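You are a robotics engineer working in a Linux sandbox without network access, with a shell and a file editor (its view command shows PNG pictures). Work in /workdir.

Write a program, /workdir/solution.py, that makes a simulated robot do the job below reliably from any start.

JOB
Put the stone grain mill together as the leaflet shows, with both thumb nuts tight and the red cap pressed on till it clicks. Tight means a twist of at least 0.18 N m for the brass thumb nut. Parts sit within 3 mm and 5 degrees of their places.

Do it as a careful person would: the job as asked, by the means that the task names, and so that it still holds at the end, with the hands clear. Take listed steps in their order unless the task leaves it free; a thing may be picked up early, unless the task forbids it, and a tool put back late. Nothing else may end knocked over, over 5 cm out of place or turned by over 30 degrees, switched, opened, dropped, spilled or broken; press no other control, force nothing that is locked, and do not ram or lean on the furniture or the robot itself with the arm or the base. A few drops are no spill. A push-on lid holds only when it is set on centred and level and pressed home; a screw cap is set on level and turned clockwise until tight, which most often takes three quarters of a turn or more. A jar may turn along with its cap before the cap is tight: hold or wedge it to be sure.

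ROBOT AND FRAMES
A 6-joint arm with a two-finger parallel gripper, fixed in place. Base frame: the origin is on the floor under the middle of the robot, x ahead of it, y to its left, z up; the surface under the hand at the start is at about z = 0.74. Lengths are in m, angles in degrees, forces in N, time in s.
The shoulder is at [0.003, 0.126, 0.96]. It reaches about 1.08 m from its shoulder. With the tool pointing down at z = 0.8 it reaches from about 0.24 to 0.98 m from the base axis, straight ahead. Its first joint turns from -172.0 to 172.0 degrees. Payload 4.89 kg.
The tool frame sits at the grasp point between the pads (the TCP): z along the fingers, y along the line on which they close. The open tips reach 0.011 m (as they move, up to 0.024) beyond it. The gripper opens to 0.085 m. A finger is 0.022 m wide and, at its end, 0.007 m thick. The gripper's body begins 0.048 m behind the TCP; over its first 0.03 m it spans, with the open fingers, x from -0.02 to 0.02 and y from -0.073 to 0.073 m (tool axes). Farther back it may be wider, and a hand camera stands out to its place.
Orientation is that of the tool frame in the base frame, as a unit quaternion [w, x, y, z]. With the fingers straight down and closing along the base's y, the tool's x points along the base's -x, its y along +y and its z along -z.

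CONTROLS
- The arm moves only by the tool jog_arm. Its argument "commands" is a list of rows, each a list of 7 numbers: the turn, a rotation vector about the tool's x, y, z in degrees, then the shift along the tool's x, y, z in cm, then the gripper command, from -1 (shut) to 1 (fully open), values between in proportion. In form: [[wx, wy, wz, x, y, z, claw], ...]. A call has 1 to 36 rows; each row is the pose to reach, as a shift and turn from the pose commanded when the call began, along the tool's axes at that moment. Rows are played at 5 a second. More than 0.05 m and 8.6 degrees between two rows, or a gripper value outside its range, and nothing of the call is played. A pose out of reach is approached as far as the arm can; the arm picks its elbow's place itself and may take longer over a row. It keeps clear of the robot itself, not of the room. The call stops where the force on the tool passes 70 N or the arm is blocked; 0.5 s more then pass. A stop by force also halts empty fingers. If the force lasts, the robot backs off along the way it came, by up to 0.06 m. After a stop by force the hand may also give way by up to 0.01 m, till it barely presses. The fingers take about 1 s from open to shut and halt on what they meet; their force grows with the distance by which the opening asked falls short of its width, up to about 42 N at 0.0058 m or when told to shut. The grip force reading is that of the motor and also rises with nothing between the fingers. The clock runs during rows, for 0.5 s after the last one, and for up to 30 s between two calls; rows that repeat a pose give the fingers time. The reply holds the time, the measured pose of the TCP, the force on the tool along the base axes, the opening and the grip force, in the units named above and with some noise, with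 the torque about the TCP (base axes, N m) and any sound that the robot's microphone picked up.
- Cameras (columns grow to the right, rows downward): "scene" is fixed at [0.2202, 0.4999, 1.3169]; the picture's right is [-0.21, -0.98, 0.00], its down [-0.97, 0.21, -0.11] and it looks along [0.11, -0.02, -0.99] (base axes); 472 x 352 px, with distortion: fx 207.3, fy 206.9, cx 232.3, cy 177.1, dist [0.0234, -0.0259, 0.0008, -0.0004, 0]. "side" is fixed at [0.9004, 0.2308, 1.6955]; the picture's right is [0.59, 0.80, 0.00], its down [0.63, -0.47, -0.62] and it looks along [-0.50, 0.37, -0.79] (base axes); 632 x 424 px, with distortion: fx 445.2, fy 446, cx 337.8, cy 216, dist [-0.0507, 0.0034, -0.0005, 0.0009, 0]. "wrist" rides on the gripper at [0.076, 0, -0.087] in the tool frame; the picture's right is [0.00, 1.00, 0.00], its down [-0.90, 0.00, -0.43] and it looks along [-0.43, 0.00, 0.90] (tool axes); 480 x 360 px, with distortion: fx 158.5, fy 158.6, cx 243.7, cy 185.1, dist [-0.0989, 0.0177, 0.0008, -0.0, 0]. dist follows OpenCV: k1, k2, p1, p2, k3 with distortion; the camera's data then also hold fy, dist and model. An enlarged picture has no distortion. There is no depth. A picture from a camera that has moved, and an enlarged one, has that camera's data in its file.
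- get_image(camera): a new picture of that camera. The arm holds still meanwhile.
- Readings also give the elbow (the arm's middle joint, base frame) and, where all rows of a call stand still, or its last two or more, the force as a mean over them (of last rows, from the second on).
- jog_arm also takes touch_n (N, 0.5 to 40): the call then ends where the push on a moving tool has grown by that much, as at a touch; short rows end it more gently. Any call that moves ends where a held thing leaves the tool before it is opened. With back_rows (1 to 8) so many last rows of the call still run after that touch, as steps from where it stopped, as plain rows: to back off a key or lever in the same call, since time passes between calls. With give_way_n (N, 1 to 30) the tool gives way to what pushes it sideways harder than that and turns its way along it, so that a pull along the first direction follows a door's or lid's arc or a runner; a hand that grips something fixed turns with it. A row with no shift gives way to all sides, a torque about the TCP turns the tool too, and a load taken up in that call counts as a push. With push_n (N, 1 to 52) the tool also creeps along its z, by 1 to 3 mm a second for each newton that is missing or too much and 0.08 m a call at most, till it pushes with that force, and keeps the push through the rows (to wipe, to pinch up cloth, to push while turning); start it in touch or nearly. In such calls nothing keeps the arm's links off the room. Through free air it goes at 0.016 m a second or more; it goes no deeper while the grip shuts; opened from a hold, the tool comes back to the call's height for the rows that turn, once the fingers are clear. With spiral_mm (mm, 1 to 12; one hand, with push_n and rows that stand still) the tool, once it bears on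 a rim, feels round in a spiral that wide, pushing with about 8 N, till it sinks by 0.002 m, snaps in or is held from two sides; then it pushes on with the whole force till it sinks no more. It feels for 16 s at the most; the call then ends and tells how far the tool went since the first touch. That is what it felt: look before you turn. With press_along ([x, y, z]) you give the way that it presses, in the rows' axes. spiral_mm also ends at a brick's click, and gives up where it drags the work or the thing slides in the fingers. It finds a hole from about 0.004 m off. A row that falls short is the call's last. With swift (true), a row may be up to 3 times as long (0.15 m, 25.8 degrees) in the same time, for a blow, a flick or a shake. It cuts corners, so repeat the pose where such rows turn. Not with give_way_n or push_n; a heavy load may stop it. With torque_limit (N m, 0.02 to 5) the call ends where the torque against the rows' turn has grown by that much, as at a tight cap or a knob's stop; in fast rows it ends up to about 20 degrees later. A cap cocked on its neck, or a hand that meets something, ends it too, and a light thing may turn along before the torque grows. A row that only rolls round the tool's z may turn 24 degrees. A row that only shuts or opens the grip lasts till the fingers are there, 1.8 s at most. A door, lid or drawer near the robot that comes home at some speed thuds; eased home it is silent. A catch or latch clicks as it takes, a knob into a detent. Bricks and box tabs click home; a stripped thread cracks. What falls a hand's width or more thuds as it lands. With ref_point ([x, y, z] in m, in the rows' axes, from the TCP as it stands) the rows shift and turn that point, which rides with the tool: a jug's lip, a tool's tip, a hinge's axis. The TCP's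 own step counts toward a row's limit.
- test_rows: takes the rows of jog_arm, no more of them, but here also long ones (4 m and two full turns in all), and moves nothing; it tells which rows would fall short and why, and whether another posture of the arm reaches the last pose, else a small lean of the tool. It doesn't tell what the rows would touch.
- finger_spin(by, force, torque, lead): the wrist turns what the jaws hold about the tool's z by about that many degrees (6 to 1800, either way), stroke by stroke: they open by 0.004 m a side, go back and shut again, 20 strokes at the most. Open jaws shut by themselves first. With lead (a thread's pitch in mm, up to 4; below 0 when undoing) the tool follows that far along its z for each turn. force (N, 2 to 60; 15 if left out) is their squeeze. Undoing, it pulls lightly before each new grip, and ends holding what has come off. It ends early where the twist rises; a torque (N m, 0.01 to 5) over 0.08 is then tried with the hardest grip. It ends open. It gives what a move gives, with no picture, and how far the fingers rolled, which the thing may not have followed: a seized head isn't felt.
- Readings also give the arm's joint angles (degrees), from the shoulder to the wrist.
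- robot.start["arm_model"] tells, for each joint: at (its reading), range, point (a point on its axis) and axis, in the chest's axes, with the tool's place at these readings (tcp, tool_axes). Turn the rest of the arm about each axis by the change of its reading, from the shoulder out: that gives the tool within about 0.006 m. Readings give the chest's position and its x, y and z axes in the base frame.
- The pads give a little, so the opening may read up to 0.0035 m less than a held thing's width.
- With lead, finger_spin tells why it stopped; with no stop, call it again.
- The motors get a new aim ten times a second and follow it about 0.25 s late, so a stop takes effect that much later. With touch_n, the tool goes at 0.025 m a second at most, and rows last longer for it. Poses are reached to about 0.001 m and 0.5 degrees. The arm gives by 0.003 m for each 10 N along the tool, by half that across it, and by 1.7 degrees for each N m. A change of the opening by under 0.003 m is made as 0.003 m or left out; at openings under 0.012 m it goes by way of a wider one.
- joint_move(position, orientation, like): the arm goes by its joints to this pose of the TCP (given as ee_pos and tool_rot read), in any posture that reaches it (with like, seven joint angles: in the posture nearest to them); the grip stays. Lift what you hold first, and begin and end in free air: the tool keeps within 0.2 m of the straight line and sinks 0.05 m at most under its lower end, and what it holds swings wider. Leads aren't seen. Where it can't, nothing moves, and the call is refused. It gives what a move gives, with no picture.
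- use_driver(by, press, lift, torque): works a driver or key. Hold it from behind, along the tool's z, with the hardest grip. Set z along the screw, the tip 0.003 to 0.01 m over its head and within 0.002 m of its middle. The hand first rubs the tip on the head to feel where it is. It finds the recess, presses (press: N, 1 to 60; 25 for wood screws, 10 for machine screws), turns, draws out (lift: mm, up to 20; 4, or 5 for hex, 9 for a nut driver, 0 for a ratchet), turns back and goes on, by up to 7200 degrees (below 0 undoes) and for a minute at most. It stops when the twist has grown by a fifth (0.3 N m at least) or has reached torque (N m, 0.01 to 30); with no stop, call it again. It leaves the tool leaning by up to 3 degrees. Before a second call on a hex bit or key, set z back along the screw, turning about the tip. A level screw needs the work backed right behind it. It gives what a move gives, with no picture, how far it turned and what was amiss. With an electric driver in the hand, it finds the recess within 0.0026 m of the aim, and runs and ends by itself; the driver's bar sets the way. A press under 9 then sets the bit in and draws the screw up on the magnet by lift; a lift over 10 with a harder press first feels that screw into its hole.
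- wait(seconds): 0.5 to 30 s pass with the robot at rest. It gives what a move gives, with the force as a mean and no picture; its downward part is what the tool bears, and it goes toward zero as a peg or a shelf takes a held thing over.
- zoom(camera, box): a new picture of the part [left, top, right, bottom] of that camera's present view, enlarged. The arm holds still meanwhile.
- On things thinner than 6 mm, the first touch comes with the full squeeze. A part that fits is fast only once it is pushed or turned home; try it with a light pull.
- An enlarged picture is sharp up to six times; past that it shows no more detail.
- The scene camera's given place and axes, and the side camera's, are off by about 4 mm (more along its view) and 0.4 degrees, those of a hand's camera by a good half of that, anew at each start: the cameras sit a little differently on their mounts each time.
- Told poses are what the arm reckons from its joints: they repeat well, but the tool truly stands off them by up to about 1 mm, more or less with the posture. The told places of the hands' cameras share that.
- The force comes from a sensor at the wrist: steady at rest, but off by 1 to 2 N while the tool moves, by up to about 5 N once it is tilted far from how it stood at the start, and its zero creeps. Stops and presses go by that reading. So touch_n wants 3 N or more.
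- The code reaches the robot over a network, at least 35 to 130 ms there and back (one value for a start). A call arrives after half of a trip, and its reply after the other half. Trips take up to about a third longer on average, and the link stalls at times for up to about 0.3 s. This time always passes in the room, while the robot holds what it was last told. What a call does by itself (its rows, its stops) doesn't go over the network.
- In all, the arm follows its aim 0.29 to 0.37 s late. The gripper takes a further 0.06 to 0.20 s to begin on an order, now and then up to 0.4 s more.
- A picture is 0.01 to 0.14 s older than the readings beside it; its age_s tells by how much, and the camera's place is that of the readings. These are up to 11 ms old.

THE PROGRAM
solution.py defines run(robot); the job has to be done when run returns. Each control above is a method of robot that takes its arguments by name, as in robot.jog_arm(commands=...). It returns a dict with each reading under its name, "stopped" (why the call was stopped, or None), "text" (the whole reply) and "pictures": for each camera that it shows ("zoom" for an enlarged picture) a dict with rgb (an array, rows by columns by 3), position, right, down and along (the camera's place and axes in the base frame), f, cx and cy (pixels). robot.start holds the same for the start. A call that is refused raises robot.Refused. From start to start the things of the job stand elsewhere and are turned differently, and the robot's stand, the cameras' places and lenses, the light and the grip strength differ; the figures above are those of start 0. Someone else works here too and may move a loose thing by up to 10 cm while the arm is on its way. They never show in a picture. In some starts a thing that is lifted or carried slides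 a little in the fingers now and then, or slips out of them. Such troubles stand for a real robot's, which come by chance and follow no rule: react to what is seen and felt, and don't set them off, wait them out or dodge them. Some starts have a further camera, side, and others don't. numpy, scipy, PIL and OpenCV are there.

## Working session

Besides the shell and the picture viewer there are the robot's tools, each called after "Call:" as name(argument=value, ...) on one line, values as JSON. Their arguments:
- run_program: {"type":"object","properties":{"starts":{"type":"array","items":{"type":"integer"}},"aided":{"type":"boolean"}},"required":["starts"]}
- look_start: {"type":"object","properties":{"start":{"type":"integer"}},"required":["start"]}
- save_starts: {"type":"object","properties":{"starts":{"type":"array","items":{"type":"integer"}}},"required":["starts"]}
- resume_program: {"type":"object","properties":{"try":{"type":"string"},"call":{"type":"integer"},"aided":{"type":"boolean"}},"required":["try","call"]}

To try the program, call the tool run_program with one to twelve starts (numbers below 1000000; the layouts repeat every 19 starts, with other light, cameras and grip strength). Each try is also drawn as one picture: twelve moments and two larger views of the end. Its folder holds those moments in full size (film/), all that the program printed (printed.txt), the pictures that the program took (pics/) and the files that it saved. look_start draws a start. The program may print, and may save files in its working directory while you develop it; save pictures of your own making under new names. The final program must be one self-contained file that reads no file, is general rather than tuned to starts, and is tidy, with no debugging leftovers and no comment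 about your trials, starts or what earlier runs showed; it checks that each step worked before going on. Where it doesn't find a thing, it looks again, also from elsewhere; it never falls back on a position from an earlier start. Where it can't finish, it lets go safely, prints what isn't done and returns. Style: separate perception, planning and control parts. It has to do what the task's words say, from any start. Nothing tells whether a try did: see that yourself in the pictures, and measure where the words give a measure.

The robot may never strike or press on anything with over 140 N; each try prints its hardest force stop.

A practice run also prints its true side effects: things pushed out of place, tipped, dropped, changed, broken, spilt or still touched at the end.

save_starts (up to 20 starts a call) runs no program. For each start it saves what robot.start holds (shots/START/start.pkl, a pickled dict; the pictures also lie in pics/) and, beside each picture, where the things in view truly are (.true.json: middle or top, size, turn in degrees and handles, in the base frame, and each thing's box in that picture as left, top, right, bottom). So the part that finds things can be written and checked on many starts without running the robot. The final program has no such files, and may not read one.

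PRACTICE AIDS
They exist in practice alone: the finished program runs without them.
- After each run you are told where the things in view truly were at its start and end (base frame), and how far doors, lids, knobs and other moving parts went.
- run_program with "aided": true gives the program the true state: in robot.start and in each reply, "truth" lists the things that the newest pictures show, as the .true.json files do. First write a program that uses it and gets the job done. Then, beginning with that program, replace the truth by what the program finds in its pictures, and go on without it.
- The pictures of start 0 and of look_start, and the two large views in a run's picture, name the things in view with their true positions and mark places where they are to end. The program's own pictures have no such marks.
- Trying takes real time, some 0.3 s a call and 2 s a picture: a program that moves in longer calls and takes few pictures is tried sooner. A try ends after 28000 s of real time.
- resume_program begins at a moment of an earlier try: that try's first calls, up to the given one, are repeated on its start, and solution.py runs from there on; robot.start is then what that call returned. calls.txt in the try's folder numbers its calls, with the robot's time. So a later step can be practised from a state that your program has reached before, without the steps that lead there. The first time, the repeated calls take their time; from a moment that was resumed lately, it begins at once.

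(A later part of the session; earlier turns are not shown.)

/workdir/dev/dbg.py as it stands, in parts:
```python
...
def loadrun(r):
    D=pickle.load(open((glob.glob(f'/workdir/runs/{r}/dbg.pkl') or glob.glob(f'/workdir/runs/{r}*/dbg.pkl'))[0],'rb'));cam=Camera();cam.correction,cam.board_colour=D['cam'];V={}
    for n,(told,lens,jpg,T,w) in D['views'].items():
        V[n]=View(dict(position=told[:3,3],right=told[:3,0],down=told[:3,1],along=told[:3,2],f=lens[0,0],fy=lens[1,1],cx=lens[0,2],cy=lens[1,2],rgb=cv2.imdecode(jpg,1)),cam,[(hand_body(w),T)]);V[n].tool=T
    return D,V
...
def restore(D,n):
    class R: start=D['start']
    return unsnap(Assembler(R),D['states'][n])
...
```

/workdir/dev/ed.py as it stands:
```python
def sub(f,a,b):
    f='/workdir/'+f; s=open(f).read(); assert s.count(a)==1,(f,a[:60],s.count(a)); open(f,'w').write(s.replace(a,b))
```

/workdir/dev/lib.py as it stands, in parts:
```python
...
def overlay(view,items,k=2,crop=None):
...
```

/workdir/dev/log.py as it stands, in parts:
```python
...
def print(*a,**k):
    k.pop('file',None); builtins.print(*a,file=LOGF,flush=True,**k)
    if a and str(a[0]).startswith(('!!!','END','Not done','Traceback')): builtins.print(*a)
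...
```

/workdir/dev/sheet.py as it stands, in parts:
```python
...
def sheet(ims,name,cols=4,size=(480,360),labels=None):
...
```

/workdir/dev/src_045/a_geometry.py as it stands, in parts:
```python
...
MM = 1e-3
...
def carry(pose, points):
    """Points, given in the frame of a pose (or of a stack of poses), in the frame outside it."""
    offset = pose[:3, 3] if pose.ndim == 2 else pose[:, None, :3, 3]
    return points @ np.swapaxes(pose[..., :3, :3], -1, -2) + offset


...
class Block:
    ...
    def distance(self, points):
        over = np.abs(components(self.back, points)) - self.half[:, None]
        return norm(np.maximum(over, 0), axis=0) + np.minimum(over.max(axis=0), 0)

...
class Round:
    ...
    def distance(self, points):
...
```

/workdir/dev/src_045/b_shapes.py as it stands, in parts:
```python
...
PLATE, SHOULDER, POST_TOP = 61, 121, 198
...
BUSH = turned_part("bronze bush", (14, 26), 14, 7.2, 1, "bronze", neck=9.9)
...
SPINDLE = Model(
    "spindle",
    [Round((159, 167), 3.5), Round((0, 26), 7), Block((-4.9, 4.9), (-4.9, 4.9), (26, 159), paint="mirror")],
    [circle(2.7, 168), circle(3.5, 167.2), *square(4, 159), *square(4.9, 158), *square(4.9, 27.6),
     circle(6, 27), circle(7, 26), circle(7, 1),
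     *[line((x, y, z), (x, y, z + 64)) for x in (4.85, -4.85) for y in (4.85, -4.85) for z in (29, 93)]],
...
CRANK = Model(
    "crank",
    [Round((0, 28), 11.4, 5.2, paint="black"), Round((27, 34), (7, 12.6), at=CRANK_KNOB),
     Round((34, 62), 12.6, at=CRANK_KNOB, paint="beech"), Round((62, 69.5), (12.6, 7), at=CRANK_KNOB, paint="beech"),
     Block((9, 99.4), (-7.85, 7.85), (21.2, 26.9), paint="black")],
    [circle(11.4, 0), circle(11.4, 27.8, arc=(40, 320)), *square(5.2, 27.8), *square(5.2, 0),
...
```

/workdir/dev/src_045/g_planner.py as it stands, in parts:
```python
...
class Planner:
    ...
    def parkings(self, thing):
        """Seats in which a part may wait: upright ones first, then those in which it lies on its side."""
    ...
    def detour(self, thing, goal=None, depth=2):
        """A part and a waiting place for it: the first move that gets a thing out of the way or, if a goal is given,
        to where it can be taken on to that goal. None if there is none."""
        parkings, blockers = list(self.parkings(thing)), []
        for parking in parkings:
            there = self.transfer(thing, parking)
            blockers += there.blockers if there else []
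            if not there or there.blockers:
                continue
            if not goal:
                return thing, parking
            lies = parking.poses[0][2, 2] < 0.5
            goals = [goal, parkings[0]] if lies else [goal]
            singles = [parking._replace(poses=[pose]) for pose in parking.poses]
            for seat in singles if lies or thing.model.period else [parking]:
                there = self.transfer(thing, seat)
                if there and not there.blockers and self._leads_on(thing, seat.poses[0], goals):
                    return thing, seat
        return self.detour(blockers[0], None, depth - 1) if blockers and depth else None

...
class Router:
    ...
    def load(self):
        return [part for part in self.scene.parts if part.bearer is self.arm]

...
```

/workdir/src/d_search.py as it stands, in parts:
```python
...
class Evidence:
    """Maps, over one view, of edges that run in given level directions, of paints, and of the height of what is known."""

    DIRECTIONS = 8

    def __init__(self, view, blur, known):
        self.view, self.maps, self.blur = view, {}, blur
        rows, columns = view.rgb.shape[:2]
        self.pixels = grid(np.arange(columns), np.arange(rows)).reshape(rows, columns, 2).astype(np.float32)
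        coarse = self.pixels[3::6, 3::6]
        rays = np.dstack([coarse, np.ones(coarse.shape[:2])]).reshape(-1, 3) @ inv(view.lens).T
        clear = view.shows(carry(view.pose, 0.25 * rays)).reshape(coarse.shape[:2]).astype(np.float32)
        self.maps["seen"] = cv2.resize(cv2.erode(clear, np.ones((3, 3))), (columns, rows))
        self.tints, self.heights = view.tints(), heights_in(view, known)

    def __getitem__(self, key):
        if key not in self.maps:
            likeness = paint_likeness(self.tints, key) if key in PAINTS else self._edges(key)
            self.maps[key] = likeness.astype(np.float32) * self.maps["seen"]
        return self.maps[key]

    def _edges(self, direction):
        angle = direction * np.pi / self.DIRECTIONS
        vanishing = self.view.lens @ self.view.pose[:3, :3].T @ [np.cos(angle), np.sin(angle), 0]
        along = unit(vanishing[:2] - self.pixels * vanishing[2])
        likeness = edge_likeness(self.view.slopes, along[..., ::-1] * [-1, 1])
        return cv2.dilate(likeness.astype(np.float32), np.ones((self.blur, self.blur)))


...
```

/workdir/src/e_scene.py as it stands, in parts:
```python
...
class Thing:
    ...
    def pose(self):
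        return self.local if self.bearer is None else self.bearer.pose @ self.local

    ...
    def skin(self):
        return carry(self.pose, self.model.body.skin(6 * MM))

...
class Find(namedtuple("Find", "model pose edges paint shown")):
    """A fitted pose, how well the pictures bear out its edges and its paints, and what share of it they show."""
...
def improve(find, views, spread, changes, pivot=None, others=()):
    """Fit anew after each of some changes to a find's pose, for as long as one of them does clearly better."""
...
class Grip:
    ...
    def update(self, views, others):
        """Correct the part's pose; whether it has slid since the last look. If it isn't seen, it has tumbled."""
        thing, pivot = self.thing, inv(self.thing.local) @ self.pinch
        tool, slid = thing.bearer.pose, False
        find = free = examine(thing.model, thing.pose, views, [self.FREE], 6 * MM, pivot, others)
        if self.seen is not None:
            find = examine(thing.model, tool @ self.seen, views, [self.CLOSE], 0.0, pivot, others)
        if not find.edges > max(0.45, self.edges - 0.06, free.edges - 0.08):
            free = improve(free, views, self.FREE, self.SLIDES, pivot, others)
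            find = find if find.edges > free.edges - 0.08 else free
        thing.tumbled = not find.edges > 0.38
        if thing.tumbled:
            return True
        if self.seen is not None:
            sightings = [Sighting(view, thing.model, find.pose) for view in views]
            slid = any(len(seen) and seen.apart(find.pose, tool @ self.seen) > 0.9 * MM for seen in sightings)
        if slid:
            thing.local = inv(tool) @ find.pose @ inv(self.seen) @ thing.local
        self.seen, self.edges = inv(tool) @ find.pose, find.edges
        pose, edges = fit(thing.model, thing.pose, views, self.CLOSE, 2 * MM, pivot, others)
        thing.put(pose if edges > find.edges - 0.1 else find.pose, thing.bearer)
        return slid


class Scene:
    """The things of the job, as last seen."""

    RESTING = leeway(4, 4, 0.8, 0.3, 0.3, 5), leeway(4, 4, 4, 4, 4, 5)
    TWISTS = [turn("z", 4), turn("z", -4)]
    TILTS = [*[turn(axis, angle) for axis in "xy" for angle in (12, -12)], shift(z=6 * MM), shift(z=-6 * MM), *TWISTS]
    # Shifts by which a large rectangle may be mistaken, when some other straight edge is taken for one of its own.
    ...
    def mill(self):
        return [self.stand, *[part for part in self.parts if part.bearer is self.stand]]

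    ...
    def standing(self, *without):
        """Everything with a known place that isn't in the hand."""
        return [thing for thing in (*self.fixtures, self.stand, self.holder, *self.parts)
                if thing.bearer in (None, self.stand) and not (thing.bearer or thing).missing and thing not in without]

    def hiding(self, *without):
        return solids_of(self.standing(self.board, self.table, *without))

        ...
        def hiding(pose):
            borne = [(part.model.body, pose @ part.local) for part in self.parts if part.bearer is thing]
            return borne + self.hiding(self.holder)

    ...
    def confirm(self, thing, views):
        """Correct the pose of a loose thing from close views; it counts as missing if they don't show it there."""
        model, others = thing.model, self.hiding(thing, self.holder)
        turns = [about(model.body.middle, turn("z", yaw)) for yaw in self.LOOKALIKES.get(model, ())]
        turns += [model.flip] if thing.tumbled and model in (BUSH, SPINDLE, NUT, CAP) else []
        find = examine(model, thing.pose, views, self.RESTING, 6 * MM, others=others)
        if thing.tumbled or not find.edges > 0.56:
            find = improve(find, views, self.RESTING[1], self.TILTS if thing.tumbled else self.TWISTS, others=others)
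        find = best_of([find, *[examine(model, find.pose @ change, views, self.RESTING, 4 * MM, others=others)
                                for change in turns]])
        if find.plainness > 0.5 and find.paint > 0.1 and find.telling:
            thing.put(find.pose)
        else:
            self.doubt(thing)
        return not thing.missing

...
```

```bash
sort -n /tmp/b0.txt /tmp/b1.txt
```

```text
0 031_start114 bed stone 0 ok 0 | true e0.68 p0.79 s0.80  | false e0.25 p0.67 s0.80  [-273.   29.   48.] 18s
1 031_start114 white ring 0 ok 0 | true e0.79 p0.83 s0.94  | false e0.44 p0.42 s0.82  [  8. -11.  92.] 22s
2 031_start115 bed stone 0 ok 0 | true e0.67 p0.79 s0.80  | false -  18s
3 031_start115 bridge bar 17 ok 16 | true e0.81 p0.61 s0.76  | false e0.35 p0.58 s0.77  [ 51.  64. 170.] 18s
4 031_start116 bridge bar 0 ok 2 | true e0.78 p0.58 s0.83  | false e0.36 p0.46 s0.29  [98. 74. 71.] 14s
5 031_start117 sleeve 0 ok 0 | true e0.84 p0.65 s1.30  | false e0.54 p0.81 s1.11  [-112. -226.   -2.] 21s
6 031_start117 thumb nut 133 ok 180 | true e0.50 p0.27 s1.10  | false e0.59 p0.22 s0.76  [ 88. 177.  -2.] 33s
7 031_start118 bed stone 0 ok 0 | true e0.66 p0.76 s0.80  | false e0.47 p0.88 s0.79  [-234.    3.   28.] 23s
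8 031_start118 bed stone 0 ok 0 | true e0.64 p0.76 s0.81  | false e0.40 p0.89 s0.79  [-234.    8.   33.] 19s
9 031_start118 white ring 0 ok 0 | true e0.82 p0.66 s0.94  | false e0.48 p0.37 s0.94  [-236.    4.   37.] 23s
10 031_start118 casing 0 ok 0 | true e0.70 p0.67 s0.84  | false e0.50 p0.70 s0.31  [ 34. -27. 173.] 21s
11 031_start118 hopper 0 ok 0 | true e0.79 p0.88 s0.71  | false e0.28 p0.80 s0.63  [389. 102.  38.] 21s
12 031_start119 bed stone 19 ok 17 | true e0.64 p0.83 s0.80  | false e0.43 p0.72 s0.73  [-285.   49.   -1.] 17s
13 031_start119 spindle 55 FALSE 89 | true e0.52 p0.56 s0.86  | false e0.52 p0.69 s0.71  [ -3. 264. -10.] 60s
14 031_start120 casing 90 MISS 0 | true - | false e0.31 p0.79 s0.80  [25. 41. 93.] 21s
15 031_start120 bronze bush 35 ok 180 | true e0.71 p0.68 s0.86 IMPOSSIBLE | false e0.46 p0.67 s1.00  [-12.  77.  85.] 42s
16 031_start121 white ring 0 ok 0 | true e0.80 p0.89 s0.94  | false e0.52 p0.41 s0.76  [-61. 131. 144.] 12s
17 031_start121 runner stone 0 ok 0 | true e0.67 p0.80 s0.95  | false e0.53 p0.54 s0.62  [-48. 135.  79.] 13s
18 031_start121 hopper 47 MISS 0 | true e0.29 p0.73 s0.54  | false e0.29 p0.72 s0.52  [  9. 148. 129.] 32s
19 031_start122 bronze bush 0 ok 0 | true e0.76 p0.69 s0.83  | false e0.56 p0.47 s0.77  [154. 234.  22.] 39s
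20 031_start122 bed stone 20 MISS 0 | true e0.69 p0.75 s0.80 IMPOSSIBLE | false e0.27 p0.52 s0.67  [ 35. 102. 196.] 20s
21 031_start122 sleeve 0 ok 0 | true e0.81 p0.62 s1.29  | false e0.38 p0.73 s1.06  [ 581. -224.    7.] 17s
22 031_start122 bridge bar 19 ok 18 | true e0.75 p0.62 s0.81  | false e0.36 p0.40 s0.40  [ 32.  77. 117.] 18s
23 031_start123 sleeve 90 ok 90 | true e0.71 p0.77 s1.17  | false e0.44 p0.73 s1.30  [129. 103.  25.] 23s
24 031_start123 thumb nut 180 ok 0 | true e0.72 p0.69 s0.79  | false e0.43 p0.62 s1.00  [-57.  45.  75.] 28s
25 031_start123 thumb nut 0 ok 0 | true e0.73 p0.52 s0.79  | false e0.41 p0.55 s1.02  [34. -2. 85.] 25s
26 031_start123 thumb nut 180 ok 180 | true e0.69 p0.81 s0.78 IMPOSSIBLE | false e0.59 p0.32 s0.58  [-42.  79. 134.] 30s
27 031_start123 thumb nut 180 ok 180 | true e0.70 p0.73 s0.76 IMPOSSIBLE | false e0.50 p0.22 s1.03  [204. 177.  -3.] 29s
28 031_start123 thumb nut 86 ok 85 | true e0.57 p0.49 s1.01  | false e0.50 p0.22 s1.02  [195. 177.  -3.] 30s
29 031_start124 bronze bush 180 ok 175 | true e0.64 p0.60 s1.13  | false e0.41 p0.74 s1.02  [ 8. 16. 74.] 37s
30 031_start124 bed stone 0 ok 0 | true e0.58 p0.76 s0.80  | false e0.34 p0.81 s0.80  [-248.   -1.   41.] 16s
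31 031_start124 crank 89 ok 90 | true e0.60 p0.64 s0.93  | false e0.43 p0.59 s0.95  [116. 212.   3.] 56s
32 031_start125 sleeve 109 ok 106 | true e0.82 p0.73 s1.24  | false e0.33 p0.51 s1.15  [290.  25.  -2.] 19s
33 031_start125 bridge bar 0 ok 0 | true e0.79 p0.58 s0.81  | false e0.47 p0.45 s0.83  [255. -21.  37.] 15s
34 031_start125 sleeve 90 ok 86 | true e0.78 p0.77 s1.16  | false e0.36 p0.73 s1.29  [256.  22.  24.] 16s
35 034_start128 bronze bush 0 ok 0 | true e0.78 p0.62 s0.85  | false e0.39 p0.63 s1.05  [-173.   91.   69.] 38s
36 034_start128 thumb nut 180 ok 0 | true e0.76 p0.75 s0.79  | false e0.53 p0.20 s0.51  [150. 271.  13.] 18s
37 034_start128 thumb nut 180 ok 0 | true e0.78 p0.51 s0.79  | false e0.60 p0.17 s0.43  [149. 271.  11.] 26s
38 034_start128 thumb nut 180 ok 180 | true e0.75 p0.80 s0.76 IMPOSSIBLE | false e0.61 p0.19 s0.62  [-142.  163.   -1.] 24s
39 034_start131 casing 0 ok 1 | true e0.70 p0.66 s0.83  | false e0.37 p0.56 s0.54  [ -8.  87. 128.] 23s
40 034_start132 sleeve 90 ok 90 | true e0.69 p0.84 s1.30  | false e0.48 p0.67 s1.17  [206. -54.  28.] 21s
41 034_start133 spindle 0 FALSE 91 | true - | false e0.64 p0.47 s0.25  [174. 211.  -6.] 54s
42 035_start147 sleeve 0 ok 0 | true e0.83 p0.55 s1.30  | false e0.38 p0.81 s1.16  [ -55. -223.    4.] 18s
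43 035_start149 bed stone 0 ok 0 | true e0.64 p0.85 s0.80  | false e0.42 p0.01 s0.33  [-87.  92.  81.] 14s
44 035_start149 bed stone 0 ok 0 | true e0.65 p0.85 s0.80  | false e0.39 p0.01 s0.44  [-87.  92.  72.] 16s
45 035_start149 thumb nut 180 ok 0 | true e0.78 p0.56 s0.79  | false e0.58 p0.52 s0.93  [-49.  38. 116.] 26s
46 035_start149 red cap 0 ok 3 | true e0.79 p0.58 s0.94  | false e0.58 p0.08 s0.85  [92.  6. 75.] 17s
47 038_start143 runner stone 0 ok 0 | true e0.68 p0.70 s0.97  | false e0.54 p0.45 s0.80  [-22.  43.  96.] 18s
48 038_start150 hopper 0 ok 0 | true e0.79 p0.88 s0.72  | false e0.27 p0.75 s0.63  [383. 110.  37.] 22s
49 038_start150 thumb nut 0 ok 0 | true e0.74 p0.60 s0.79  | false e0.50 p0.58 s1.16  [ 170. -100.   24.] 17s
50 038_start150 thumb nut 0 ok 0 | true e0.75 p0.59 s0.79  | false e0.51 p0.21 s0.65  [424.  79.  20.] 18s
51 038_start160 white ring 0 ok 0 | true e0.86 p0.50 s0.79  | false e0.58 p0.71 s0.65  [168. 224.  -0.] 23s
52 039_start162 flour catcher 0 ok 1 | true e0.71 p0.64 s0.84  | false e0.31 p0.76 s0.83  [ 3. 45. 79.] 27s
53 039_start162 hopper 0 ok 0 | true e0.78 p0.90 s0.70  | false e0.29 p0.78 s0.63  [379.  58.  37.] 19s
54 039_start162 thumb nut 0 ok 0 | true e0.76 p0.63 s0.79  | false e0.44 p0.33 s0.92  [102.  44. 160.] 22s
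55 039_start167 casing 0 ok 1 | true e0.73 p0.55 s0.83  | false e0.34 p0.58 s0.72  [ 59.  83. 107.] 24s
56 039_start167 hopper 0 ok 0 | true e0.77 p0.88 s0.72  | false e0.25 p0.70 s0.63  [384.  58.  48.] 21s
57 039_start171 bed stone 0 ok 1 | true e0.66 p0.81 s0.80  | false e0.43 p0.82 s0.80  [-246.    6.   39.] 14s
58 039_start172 thumb nut 0 ok 1 | true e0.76 p0.61 s0.79  | false e0.38 p0.66 s0.76  [  6.  27. 124.] 23s
59 039_start172 crank 3 ok 2 | true e0.70 p0.59 s0.92  | false e0.48 p0.30 s0.51  [-24. 158. 176.] 43s
60 040_start175 hopper 0 ok 0 | true e0.78 p0.90 s0.71  | false e0.28 p0.79 s0.63  [396. 129.  37.] 19s
61 040_start176 thumb nut 0 ok 0 | true e0.76 p0.57 s0.79  | false e0.44 p0.52 s0.79  [234. -59.  27.] 23s
62 040_start180 bed stone 0 ok 1 | true e0.65 p0.80 s0.80  | false e0.56 p0.01 s0.53  [-54.   3. 120.] 16s
63 040_start180 runner stone 0 ok 1 | true e0.68 p0.76 s0.97  | false e0.53 p0.45 s0.95  [-36.  31. 113.] 16s
64 040_start180 bridge bar 0 ok 1 | true e0.79 p0.62 s0.83  | false e0.40 p0.39 s0.77  [ 129. -142.    6.] 15s
65 040_start183 sleeve 0 ok 0 | true e0.80 p0.62 s1.30  | false e0.39 p0.58 s1.14  [-139.  -17.   32.] 18s
66 040_start183 crank 107 ok 101 | true e0.64 p0.66 s0.94  | false e0.43 p0.63 s0.95  [-286.  152.   21.] 53s
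67 040_start184 bronze bush 0 ok 6 | true e0.73 p0.65 s0.84  | false e0.42 p0.66 s1.00  [-3. 73. 76.] 37s
68 040_start185 casing 0 ok 8 | true e0.73 p0.51 s0.85  | false e0.29 p0.64 s0.63  [ 11.  98. 130.] 20s
69 040_start185 thumb nut 0 ok 0 | true e0.75 p0.53 s0.79  | false e0.68 p0.18 s0.30  [146. 274.   7.] 21s
70 043_start201 spindle 91 ok 91 | true e0.51 p0.88 s0.75  | false e0.44 p0.88 s0.83  [-396. -103.   10.] 54s
71 043_start202 bed stone 0 ok 1 | true e0.63 p0.79 s0.80  | false e0.47 p0.85 s0.81  [-243.    5.   30.] 17s
72 043_start205 thumb nut 0 ok 0 | true e0.80 p0.52 s0.79  | false e0.51 p0.73 s0.79  [ 154. -161.   22.] 26s
73 043_start205 crank 0 ok 0 | true e0.77 p0.66 s0.89  | false e0.39 p0.56 s0.92  [-170.  179.   34.] 46s
74 043_start206 bed stone 0 ok 0 | true e0.65 p0.80 s0.80  | false e0.47 p0.87 s0.80  [-244.    6.   31.] 16s
75 043_start208 thumb nut 180 ok 0 | true e0.75 p0.80 s0.78  | false e0.53 p0.81 s1.16  [373. -17.  26.] 19s
76 043_start208 crank 87 ok 91 | true e0.66 p0.72 s0.95  | false e0.37 p0.60 s0.92  [-250.  -36.   34.] 46s
77 043_start209 runner stone 0 ok 1 | true e0.70 p0.75 s0.94  | false e0.54 p0.66 s0.81  [39. -6. 79.] 19s
78 043_start209 crank 3 ok 2 | true e0.75 p0.62 s0.92  | false e0.36 p0.66 s0.97  [-272.  120.   34.] 46s
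79 043_start210 hopper 0 ok 0 | true e0.79 p0.87 s0.71  | false e0.23 p0.76 s0.59  [320.  87.  39.] 23s
80 043_start211 bronze bush 74 ok 73 | true e0.66 p0.64 s0.84  | false e0.47 p0.69 s0.83  [-2. 25. 71.] 35s
81 043_start212 bridge bar 0 ok 0 | true e0.78 p0.49 s0.83  | false e0.39 p0.44 s0.23  [ 35.  67. 162.] 14s
82 043_start212 thumb nut 0 ok 0 | true e0.76 p0.60 s0.79  | false e0.44 p0.55 s0.79  [193. -62.  26.] 23s
83 046_start213 spindle 0 ok 0 | true e0.51 p0.97 s0.85  | false e0.41 p0.45 s0.86  [ 22. -14. 138.] 60s
84 046_start214 spindle 0 FALSE 91 | true e0.61 p0.87 s0.77 IMPOSSIBLE | false e0.62 p0.91 s0.35  [ 79. 217.  -3.] 59s
86 046_start216 spindle 72 ok 71 | true e0.63 p0.54 s0.84  | false e0.54 p0.73 s0.75  [ 14. 299.  -6.] 61s
```

```bash
sleep 100; sort -n /tmp/b0.txt /tmp/b1.txt | tail -6; cd /workdir; cat > dev/t208.py <<'E'
exec(open('/workdir/dev/bench.py').read().split("\nif __name__")[0])
B=pickle.load(open('/workdir/dev/bench.pkl','rb'));R=dict(pickle.load(open('/tmp/bench_a_0.pkl','rb'))+pickle.load(open('/tmp/bench_a_1.pkl','rb')))
sc=lambda r:np.nan_to_num(r[1])+.3*r[2]
ims=[]
for i in (13,41,84,86,87,20,15,26):
    c,P,tilt,ns=B[i];D,V=loadrun(c['run']);A=restore(D,c['n']);S=A.scene
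    th=[t for t in S.missing if t.model.name==c['name']][0]
    g=max([r for r in R[i] if r[5]<.008],key=sc,default=None);b=max([r for r in R[i] if r[5]>.02 and r[4] and r[3]>.2],key=sc,default=None)
    ims.append(overlay(V[ns[1]],[(th.model,r[0]) for r in (g,b) if r]))
    for nm,r in (('true',g),('false',b)):
        if r:
            pts=carry(r[0],th.model.body.skin(5*MM))
            print(i,nm,[(t.model.name,round(G.min()*1e3,1),round(np.mean(G<0),2),round(np.mean(G<-.002),2),round(np.mean(G<.012),2)) for t in S.standing() for G in [t.model.body.distance(pts,.02,t.pose)] if G.min()<.012])
sheet(ims,'/workdir/m1.png',cols=3,size=(660,495))
E
python3 dev/t208.py
```

```text
84 046_start214 spindle 0 FALSE 91 | true e0.61 p0.87 s0.77 IMPOSSIBLE | false e0.62 p0.91 s0.35  [ 79. 217.  -3.] 59s
85 046_start215 spindle 91 ok 88 | true e0.57 p0.55 s0.80  | false e0.52 p0.43 s0.81  [-143.  229.   13.] 59s
86 046_start216 spindle 72 ok 71 | true e0.63 p0.54 s0.84  | false e0.54 p0.73 s0.75  [ 14. 299.  -6.] 61s
87 046_start217 spindle 91 FALSE 92 | true e0.61 p0.66 s0.74  | false e0.77 p0.73 s0.24  [123. 232.  -9.] 66s
88 046_start218 bronze bush 74 MISS 0 | true e0.47 p0.66 s0.95  | false e0.43 p0.76 s1.02  [-178.   86.   54.] 36s
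90 046_start220 spindle 0 ok 0 | true e0.59 p0.90 s0.85  | false e0.35 p0.82 s0.57  [ 82. 263.  21.] 70sTraceback (most recent call last):
  File "/workdir/dev/t208.py", line 2, in <module>
    B=pickle.load(open('/workdir/dev/bench.pkl','rb'));R=dict(pickle.load(open('/tmp/bench_a_0.pkl','rb'))+pickle.load(open('/tmp/bench_a_1.pkl','rb')))
                                                                                                                       ~~~~^^^^^^^^^^^^^^^^^^^^^^^^^^^
FileNotFoundError: [Errno 2] No such file or directory: '/tmp/bench_a_1.pkl'
```

View /workdir/m1.png

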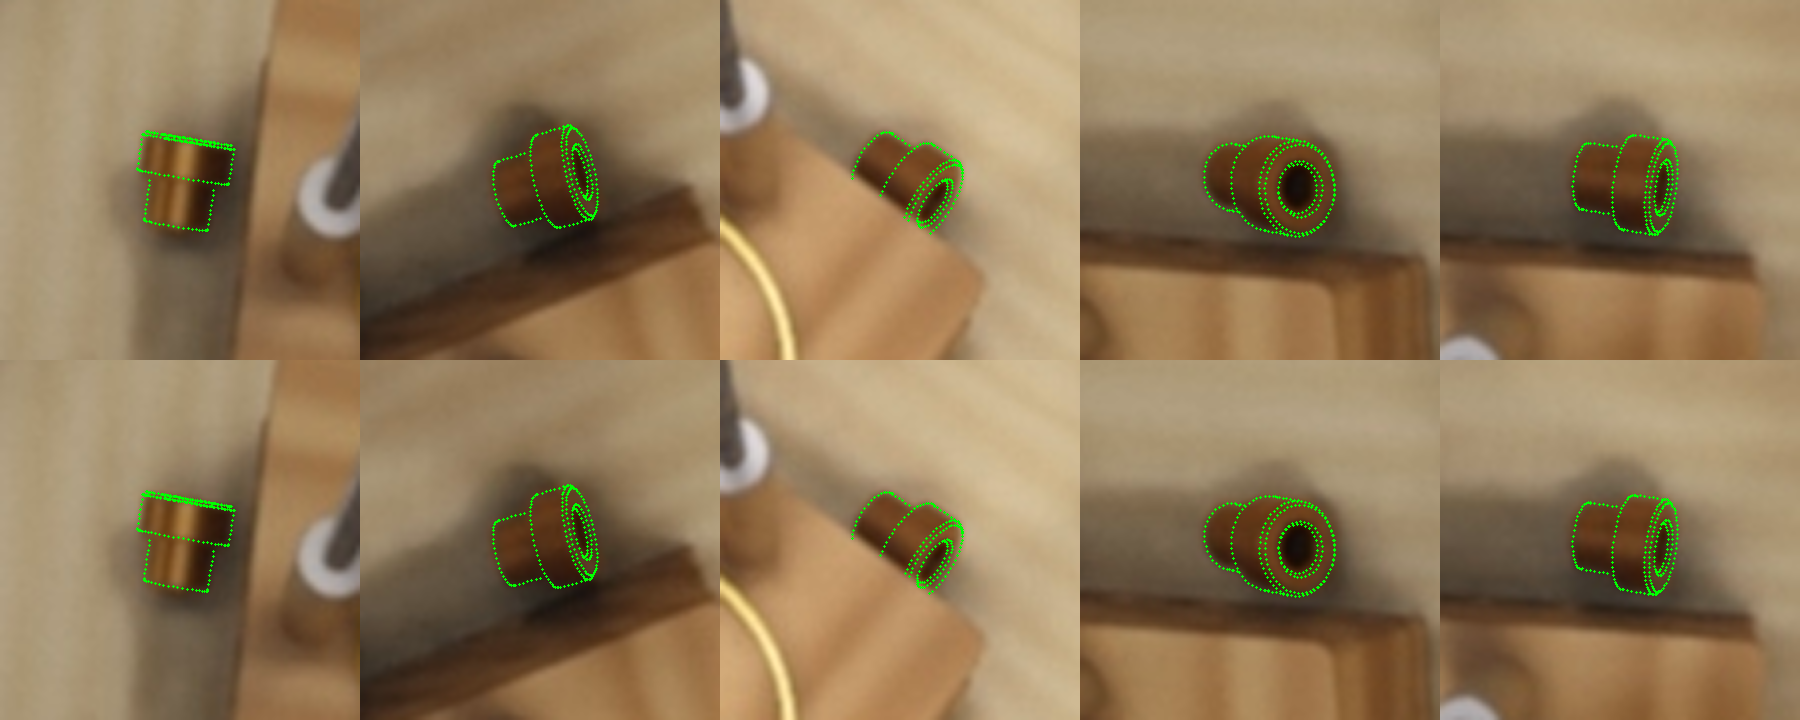

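```bash
cd /workdir; while [ ! -f /tmp/bench_a_1.pkl ]; do sleep 3; done; sleep 1; tail -1 /tmp/b1.txt; python3 dev/t208.py
```

```text
89 046_start219 spindle 92 ok 92 | true e0.59 p0.75 s0.80  | false e0.48 p0.77 s0.75  [-138.  159.   24.] 57s
13 true [('board', np.float64(0.7), np.float64(0.0), np.float64(0.0), np.float64(0.12)), ('table', np.float64(11.7), np.float64(0.0), np.float64(0.0), np.float64(0.0)), ('stand', np.float64(-0.1), np.float64(0.0), np.float64(0.0), np.float64(0.12)), ('holder', np.float64(-2.1), np.float64(0.01), np.float64(0.0), np.float64(0.13))]
13 false [('board', np.float64(11.8), np.float64(0.0), np.float64(0.0), np.float64(0.01)), ('table', np.float64(-5.1), np.float64(0.32), np.float64(0.17), np.float64(1.0)), ('leaflet', np.float64(-2.0), np.float64(0.14), np.float64(0.0), np.float64(0.85))]
41 false [('table', np.float64(0.7), np.float64(0.0), np.float64(0.0), np.float64(0.8)), ('leaflet', np.float64(-2.0), np.float64(0.4), np.float64(0.0), np.float64(1.0))]
84 true [('stand', np.float64(-7.1), np.float64(0.1), np.float64(0.1), np.float64(0.18)), ('bronze bush', np.float64(-0.1), np.float64(0.02), np.float64(0.0), np.float64(0.3))]
84 false [('table', np.float64(3.4), np.float64(0.0), np.float64(0.0), np.float64(0.65)), ('leaflet', np.float64(-1.9), np.float64(0.47), np.float64(0.0), np.float64(1.0))]
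86 true [('stand', np.float64(1.1), np.float64(0.0), np.float64(0.0), np.float64(0.26)), ('holder', np.float64(-1.8), np.float64(0.01), np.float64(0.0), np.float64(0.21)), ('crank', np.float64(-0.1), np.float64(0.01), np.float64(0.0), np.float64(0.4))]
86 false [('table', np.float64(0.3), np.float64(0.0), np.float64(0.0), np.float64(0.83)), ('leaflet', np.float64(-2.0), np.float64(0.19), np.float64(0.0), np.float64(0.85)), ('stand', np.float64(0.3), np.float64(0.0), np.float64(0.0), np.float64(0.11))]
87 true [('table', np.float64(-1.6), np.float64(0.22), np.float64(0.0), np.float64(0.98)), ('leaflet', np.float64(1.4), np.float64(0.0), np.float64(0.0), np.float64(0.17))]
87 false [('table', np.float64(-4.7), np.float64(0.22), np.float64(0.08), np.float64(0.98)), ('leaflet', np.float64(-2.0), np.float64(0.37), np.float64(0.0), np.float64(1.0))]
20 true [('board', np.float64(2.0), np.float64(0.0), np.float64(0.0), np.float64(0.22)), ('holder', np.float64(-1.4), np.float64(0.05), np.float64(0.0), np.float64(0.2)), ('runner stone', np.float64(8.7), np.float64(0.0), np.float64(0.0), np.float64(0.01)), ('crank', np.float64(4.2), np.float64(0.0), np.float64(0.0), np.float64(0.09))]
20 false [('stand', np.float64(-0.8), np.float64(0.0), np.float64(0.0), np.float64(0.12))]
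15 true [('stand', np.float64(-7.2), np.float64(0.12), np.float64(0.08), np.float64(0.56))]
15 false [('stand', np.float64(6.8), np.float64(0.0), np.float64(0.0), np.float64(0.15))]
26 true [('stand', np.float64(-1.8), np.float64(0.09), np.float64(0.0), np.float64(1.0)), ('sleeve', np.float64(7.4), np.float64(0.0), np.float64(0.0), np.float64(0.16)), ('bridge bar', np.float64(-4.6), np.float64(0.17), np.float64(0.08), np.float64(0.97))]
26 false [('casing', np.float64(1.3), np.float64(0.0), np.float64(0.0), np.float64(0.31)), ('hopper', np.float64(-0.6), np.float64(0.05), np.float64(0.0), np.float64(0.81))]
```

View /workdir/m1.png

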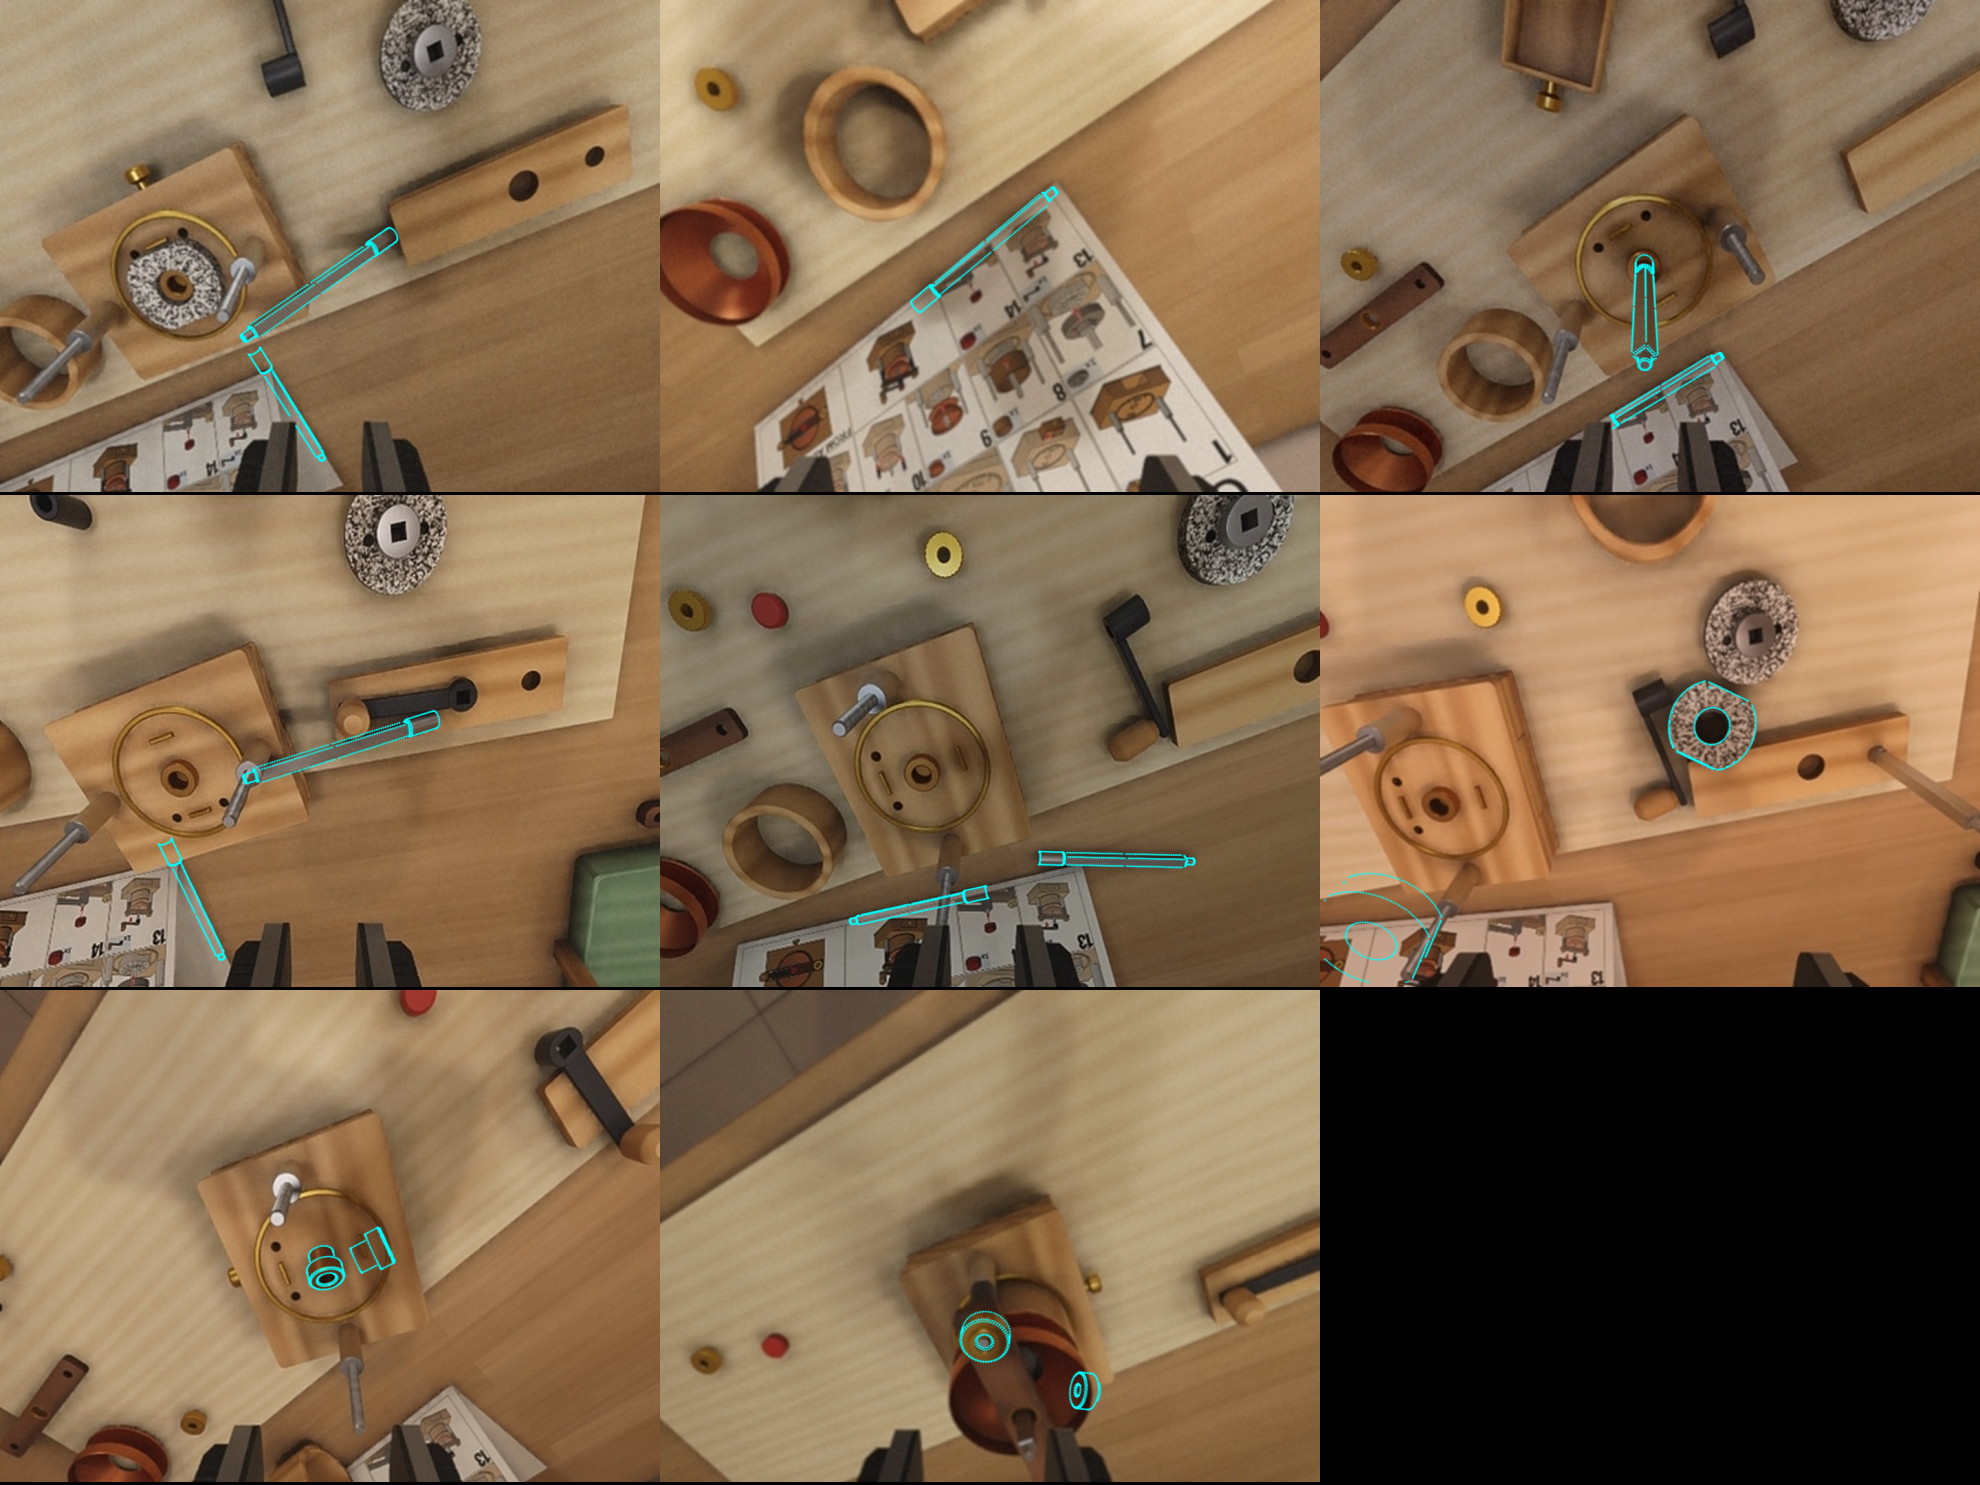

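```bash
cd /workdir; cat > /tmp/e2.py <<'E'
exec(open('/workdir/dev/ed.py').read())
sub('src/e_scene.py','''        if thing.tumbled:
            likely = sorted((find for find in finds if find.shown > 0.2 and self._is_possible(find, 8 * MM)),
                            key=lambda find: -find.score)[:4]
            finds += [improve(find, views, self.RESTING[1], self.TILTS, others=hiding(None)) for find in likely]
        return finds

    def _is_possible(self, find, slack=0.0):
        """Whether a find rests on something and is clear of what is known; the mill and the holder may take a part."""
        points, borne = carry(find.pose, find.model.body.skin(5 * MM)), False
        for thing in self.standing():
            gaps = thing.model.body.distance(points, 0.02, thing.pose) + slack
            borne |= gaps.min() < 9 * MM + 2 * slack
            nests = thing in self.mill and thing.model is not find.model
            sunk = np.mean(gaps < (-5 * MM if thing in self.fixtures else -2 * MM * nests)) > 0.03
            twin = norm(thing.middle - points.mean(axis=0)) < 8 * MM and not nests
            if (sunk or twin) and not (thing is self.holder and find.model in (SPINDLE, CRANK)):
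                return False
        return borne
''','''        if not thing.tumbled:
            return finds
        likely = [find for find in finds if find.shown > 0.2 and self._is_possible(find, 8 * MM)]
        likely = sorted(likely, key=lambda find: -self._weighed(find).score)[:4]
        finds += [improve(find, views, self.RESTING[1], self.TILTS, others=hiding(None)) for find in likely]
        return [self._weighed(find) for find in finds]

    def _gaps(self, find, *without):
        """For each thing with a known place, how far the points of a find's skin are from it."""
        points = carry(find.pose, find.model.body.skin(5 * MM))
        return {thing: thing.model.body.distance(points, 0.02, thing.pose) for thing in self.standing(*without)}

    def _weighed(self, find, *without):
        """A find of a fallen part, allowing for where it lies: by itself it can be told even in the shade,
        while the leaflet's drawings may pass for it."""
        gaps = self._gaps(find, *without)
        touched = {thing for thing in gaps if gaps[thing].min() < 3 * MM}
        alone = bool(touched) and touched <= {self.board, self.table}
        return find._replace(edges=find.edges + 0.06 * alone - 0.15 * np.mean(gaps.get(self.leaflet, 1) < 12 * MM))

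    def _has_hole_for(self, thing, find):
        if thing is self.stand:
            return find.model in (BUSH, SPINDLE) and norm((find.pose - thing.pose)[:2, 3]) < 8 * MM
        return thing is self.holder and find.model in (SPINDLE, CRANK)

    def _is_possible(self, find, slack=0.0):
        """Whether a find rests on something and is clear of what is known; parts may nest on the mill."""
        gaps, middle = self._gaps(find), carry(find.pose, find.model.body.middle)
        for thing in gaps:
            nests = thing in (*self.mill, self.holder) and thing.model is not find.model
            allowed = slack + (5 * MM if thing in (self.board, self.table) else 2 * MM * nests)
            twin = norm(thing.middle - middle) < 8 * MM and not nests
            if (twin or np.mean(gaps[thing] < -allowed) > 0.03) and not self._has_hole_for(thing, find):
                return False
        return any(gap.min() < 9 * MM + slack for gap in gaps.values())
''')
sub('src/e_scene.py','''                                for change in turns]])
        if find.plainness''','''                                for change in turns]])
        find = self._weighed(find, thing) if thing.tumbled else find
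        if find.plainness''')
sub('src/g_planner.py','''        parkings, blockers = list(self.parkings(thing)), []
        for parking in parkings:
            there''','''        parkings, blockers = list(self.parkings(thing)), []
        for parking in parkings:
            if not goal and norm((parking.poses[0] - thing.pose)[:3, 3]) < 10 * MM:
                continue
            there''')
E
python3 /tmp/e2.py; cat > dev/bench3.py <<'E'
exec(open('/workdir/dev/bench.py').read().split("\nif __name__")[0])
tag=sys.argv[1]
B=pickle.load(open('/workdir/dev/bench.pkl','rb'));R=dict(sum([pickle.load(open(f,'rb')) for f in glob.glob(f'/tmp/bench_{tag}_*.pkl')],[]))
nf=0
for i in sorted(R):
    c,P,tilt,ns=B[i];D=pickle.load(open(f"/workdir/runs/{c['run']}/dbg.pkl",'rb'));A=restore(D,c['n']);S=A.scene
    th=[t for t in S.missing if t.model.name==c['name']][0]
    F=[(S._weighed(Find(th.model,*r[:4])),r[5]) for r in R[i]];F=[f for f in F if f[0].sure and S._is_possible(f[0])]
    g=max([f for f,d in F if d<.008],key=lambda f:f.score,default=None);b=max([f for f,d in F if d>.02],key=lambda f:f.score,default=None)
    s=lambda f:'-' if f is None else f"{f.score:.2f} e{f.edges:.2f} p{f.paint:.2f} s{f.shown:.2f} {(carry(inv(S.board.pose)@f.pose,th.model.body.middle)*1e3).round()}"
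    nf+=b is not None
    if g is None or b is not None: print(i,c['run'],c['name'],tilt,'true',s(g),'| false',s(b),'LOSES'*bool(g and b and b.score>g.score))
print(nf)
E
python3 dev/bench3.py a
```

```text
5 031_start117 sleeve 0 true 1.10 e0.90 p0.65 s1.30 [ 68. -71.  25.] | false 0.79 e0.54 p0.81 s1.11 [-112. -226.   -2.] 
13 031_start119 spindle 55 true 0.69 e0.52 p0.56 s0.86 [-105.  121.   53.] | false 0.62 e0.45 p0.58 s0.81 [-141.  164.    0.] 
14 031_start120 casing 90 true - | false - 
16 031_start121 white ring 0 true 1.13 e0.86 p0.88 s0.94 [-350.  -82.    5.] | false 0.65 e0.52 p0.41 s0.76 [-61. 131. 144.] 
17 031_start121 runner stone 0 true 0.97 e0.73 p0.80 s0.95 [-240.    5.   14.] | false 0.70 e0.53 p0.54 s0.62 [-48. 135.  79.] 
18 031_start121 hopper 47 true - | false - 
19 031_start122 bronze bush 0 true 0.96 e0.76 p0.69 s0.83 [ 57. -12.  74.] | false 0.66 e0.54 p0.40 s1.01 [204. 183.  -1.] 
23 031_start123 sleeve 90 true 1.00 e0.77 p0.77 s1.17 [145.  98.   4.] | false 0.72 e0.50 p0.73 s1.30 [129. 103.  25.] 
25 031_start123 thumb nut 0 true 0.95 e0.79 p0.52 s0.79 [306. -46.   4.] | false 0.59 e0.51 p0.27 s1.03 [ 327. -177.    0.] 
26 031_start123 thumb nut 180 true 0.88 e0.66 p0.74 s1.13 [ -7. -23. 191.] | false 0.69 e0.59 p0.32 s0.58 [-42.  79. 134.] 
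29 031_start124 bronze bush 180 true 0.82 e0.64 p0.60 s1.13 [-24.  67.  74.] | false 0.82 e0.66 p0.56 s0.64 [ 8. 58. 49.] LOSES
41 034_start133 spindle 0 true - | false 0.60 e0.47 p0.41 s0.70 [106.   9. 166.] 
45 035_start149 thumb nut 180 true 1.01 e0.84 p0.56 s0.79 [145. -60.   6.] | false 0.74 e0.58 p0.52 s0.93 [-49.  38. 116.] 
47 038_start143 runner stone 0 true 0.95 e0.74 p0.70 s0.97 [-236.   10.   15.] | false 0.67 e0.54 p0.45 s0.80 [-22.  43.  96.] 
49 038_start150 thumb nut 0 true 0.98 e0.80 p0.60 s0.79 [ 305. -141.    5.] | false 0.68 e0.50 p0.58 s1.16 [ 170. -100.   24.] 
63 040_start180 runner stone 0 true 0.96 e0.74 p0.76 s0.97 [-238.   15.   15.] | false 0.66 e0.53 p0.45 s0.95 [-36.  31. 113.] 
70 043_start201 spindle 91 true 0.84 e0.57 p0.88 s0.75 [-400.  -84.    6.] | false 0.76 e0.50 p0.87 s0.84 [-395. -105.    6.] 
72 043_start205 thumb nut 0 true 1.01 e0.86 p0.52 s0.79 [278. -65.   5.] | false 0.73 e0.51 p0.73 s0.79 [ 154. -161.   22.] 
75 043_start208 thumb nut 180 true 1.05 e0.81 p0.80 s0.78 [343. -63.   7.] | false 0.77 e0.53 p0.81 s1.16 [373. -17.  26.] 
77 043_start209 runner stone 0 true 0.93 e0.70 p0.75 s0.94 [-157.   19.   15.] | false 0.74 e0.54 p0.66 s0.81 [39. -6. 79.] 
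80 043_start211 bronze bush 74 true 0.91 e0.72 p0.64 s0.84 [-116.   26.   13.] | false 0.63 e0.52 p0.37 s0.74 [ 56.  44. 198.] 
83 046_start213 spindle 0 true 0.86 e0.57 p0.97 s0.85 [-187.   64.   83.] | false 0.54 e0.41 p0.45 s0.86 [ 22. -14. 138.] 
84 046_start214 spindle 0 true 0.87 e0.61 p0.87 s0.77 [ -0.  70. 137.] | false 0.73 e0.46 p0.88 s0.84 [ -0.  70. 158.] 
85 046_start215 spindle 91 true 0.80 e0.63 p0.55 s0.80 [-149.  232.   -6.] | false 0.70 e0.55 p0.53 s0.83 [-127.  248.   -6.] 
86 046_start216 spindle 72 true 0.79 e0.63 p0.54 s0.84 [-181.  137.   53.] | false 0.71 e0.54 p0.55 s0.77 [-162.  138.   60.] 
89 046_start219 spindle 92 true 0.83 e0.59 p0.80 s0.74 [-140.  160.    7.] | false 0.71 e0.48 p0.77 s0.75 [-138.  159.   24.] 
90 046_start220 spindle 0 true 0.86 e0.59 p0.90 s0.85 [-101.   62.  145.] | false 0.64 e0.47 p0.58 s0.82 [-143.  165.   -7.] 
25
```

```bash
cd /workdir; cat > /tmp/e3.py <<'E'
exec(open('/workdir/dev/ed.py').read())
sub('src/e_scene.py','''        if thing is self.stand:
            return find.model in (BUSH, SPINDLE) and norm((find.pose - thing.pose)[:2, 3]) < 8 * MM
''','''        if thing is self.stand and find.model in (BUSH, SPINDLE):
            x, y, z = (find.pose - thing.pose)[:3, 3] / MM
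            return np.hypot(x, y) < 8 and z > PLATE - 16 and find.pose[2, 2] > 0.7
''')
sub('src/d_search.py','''    """Maps, over one view, of edges that run in given level directions, of paints, and of the height of what is known."""''','''    """Maps, over one view, of edges that run in given level directions, of paints, and of known things' heights."""''')
E
python3 /tmp/e3.py; python3 dev/bench3.py a | grep "bush\|LOSES\|true -"; awk 'length>120' src/*.py;  python3 dev/resume.py 046_start218 93
```

```text
14 031_start120 casing 90 true - | false - 
18 031_start121 hopper 47 true - | false - 
19 031_start122 bronze bush 0 true 0.96 e0.76 p0.69 s0.83 [ 57. -12.  74.] | false 0.66 e0.54 p0.40 s1.01 [204. 183.  -1.] 
29 031_start124 bronze bush 180 true 0.82 e0.64 p0.60 s1.13 [-24.  67.  74.] | false 0.69 e0.55 p0.47 s1.00 [204. 183.  -1.] 
41 034_start133 spindle 0 true - | false 0.60 e0.47 p0.41 s0.70 [106.   9. 166.] 
80 043_start211 bronze bush 74 true 0.91 e0.72 p0.64 s0.84 [-116.   26.   13.] | false 0.63 e0.52 p0.37 s0.74 [ 56.  44. 198.] 
2611 solution.py
ok
```

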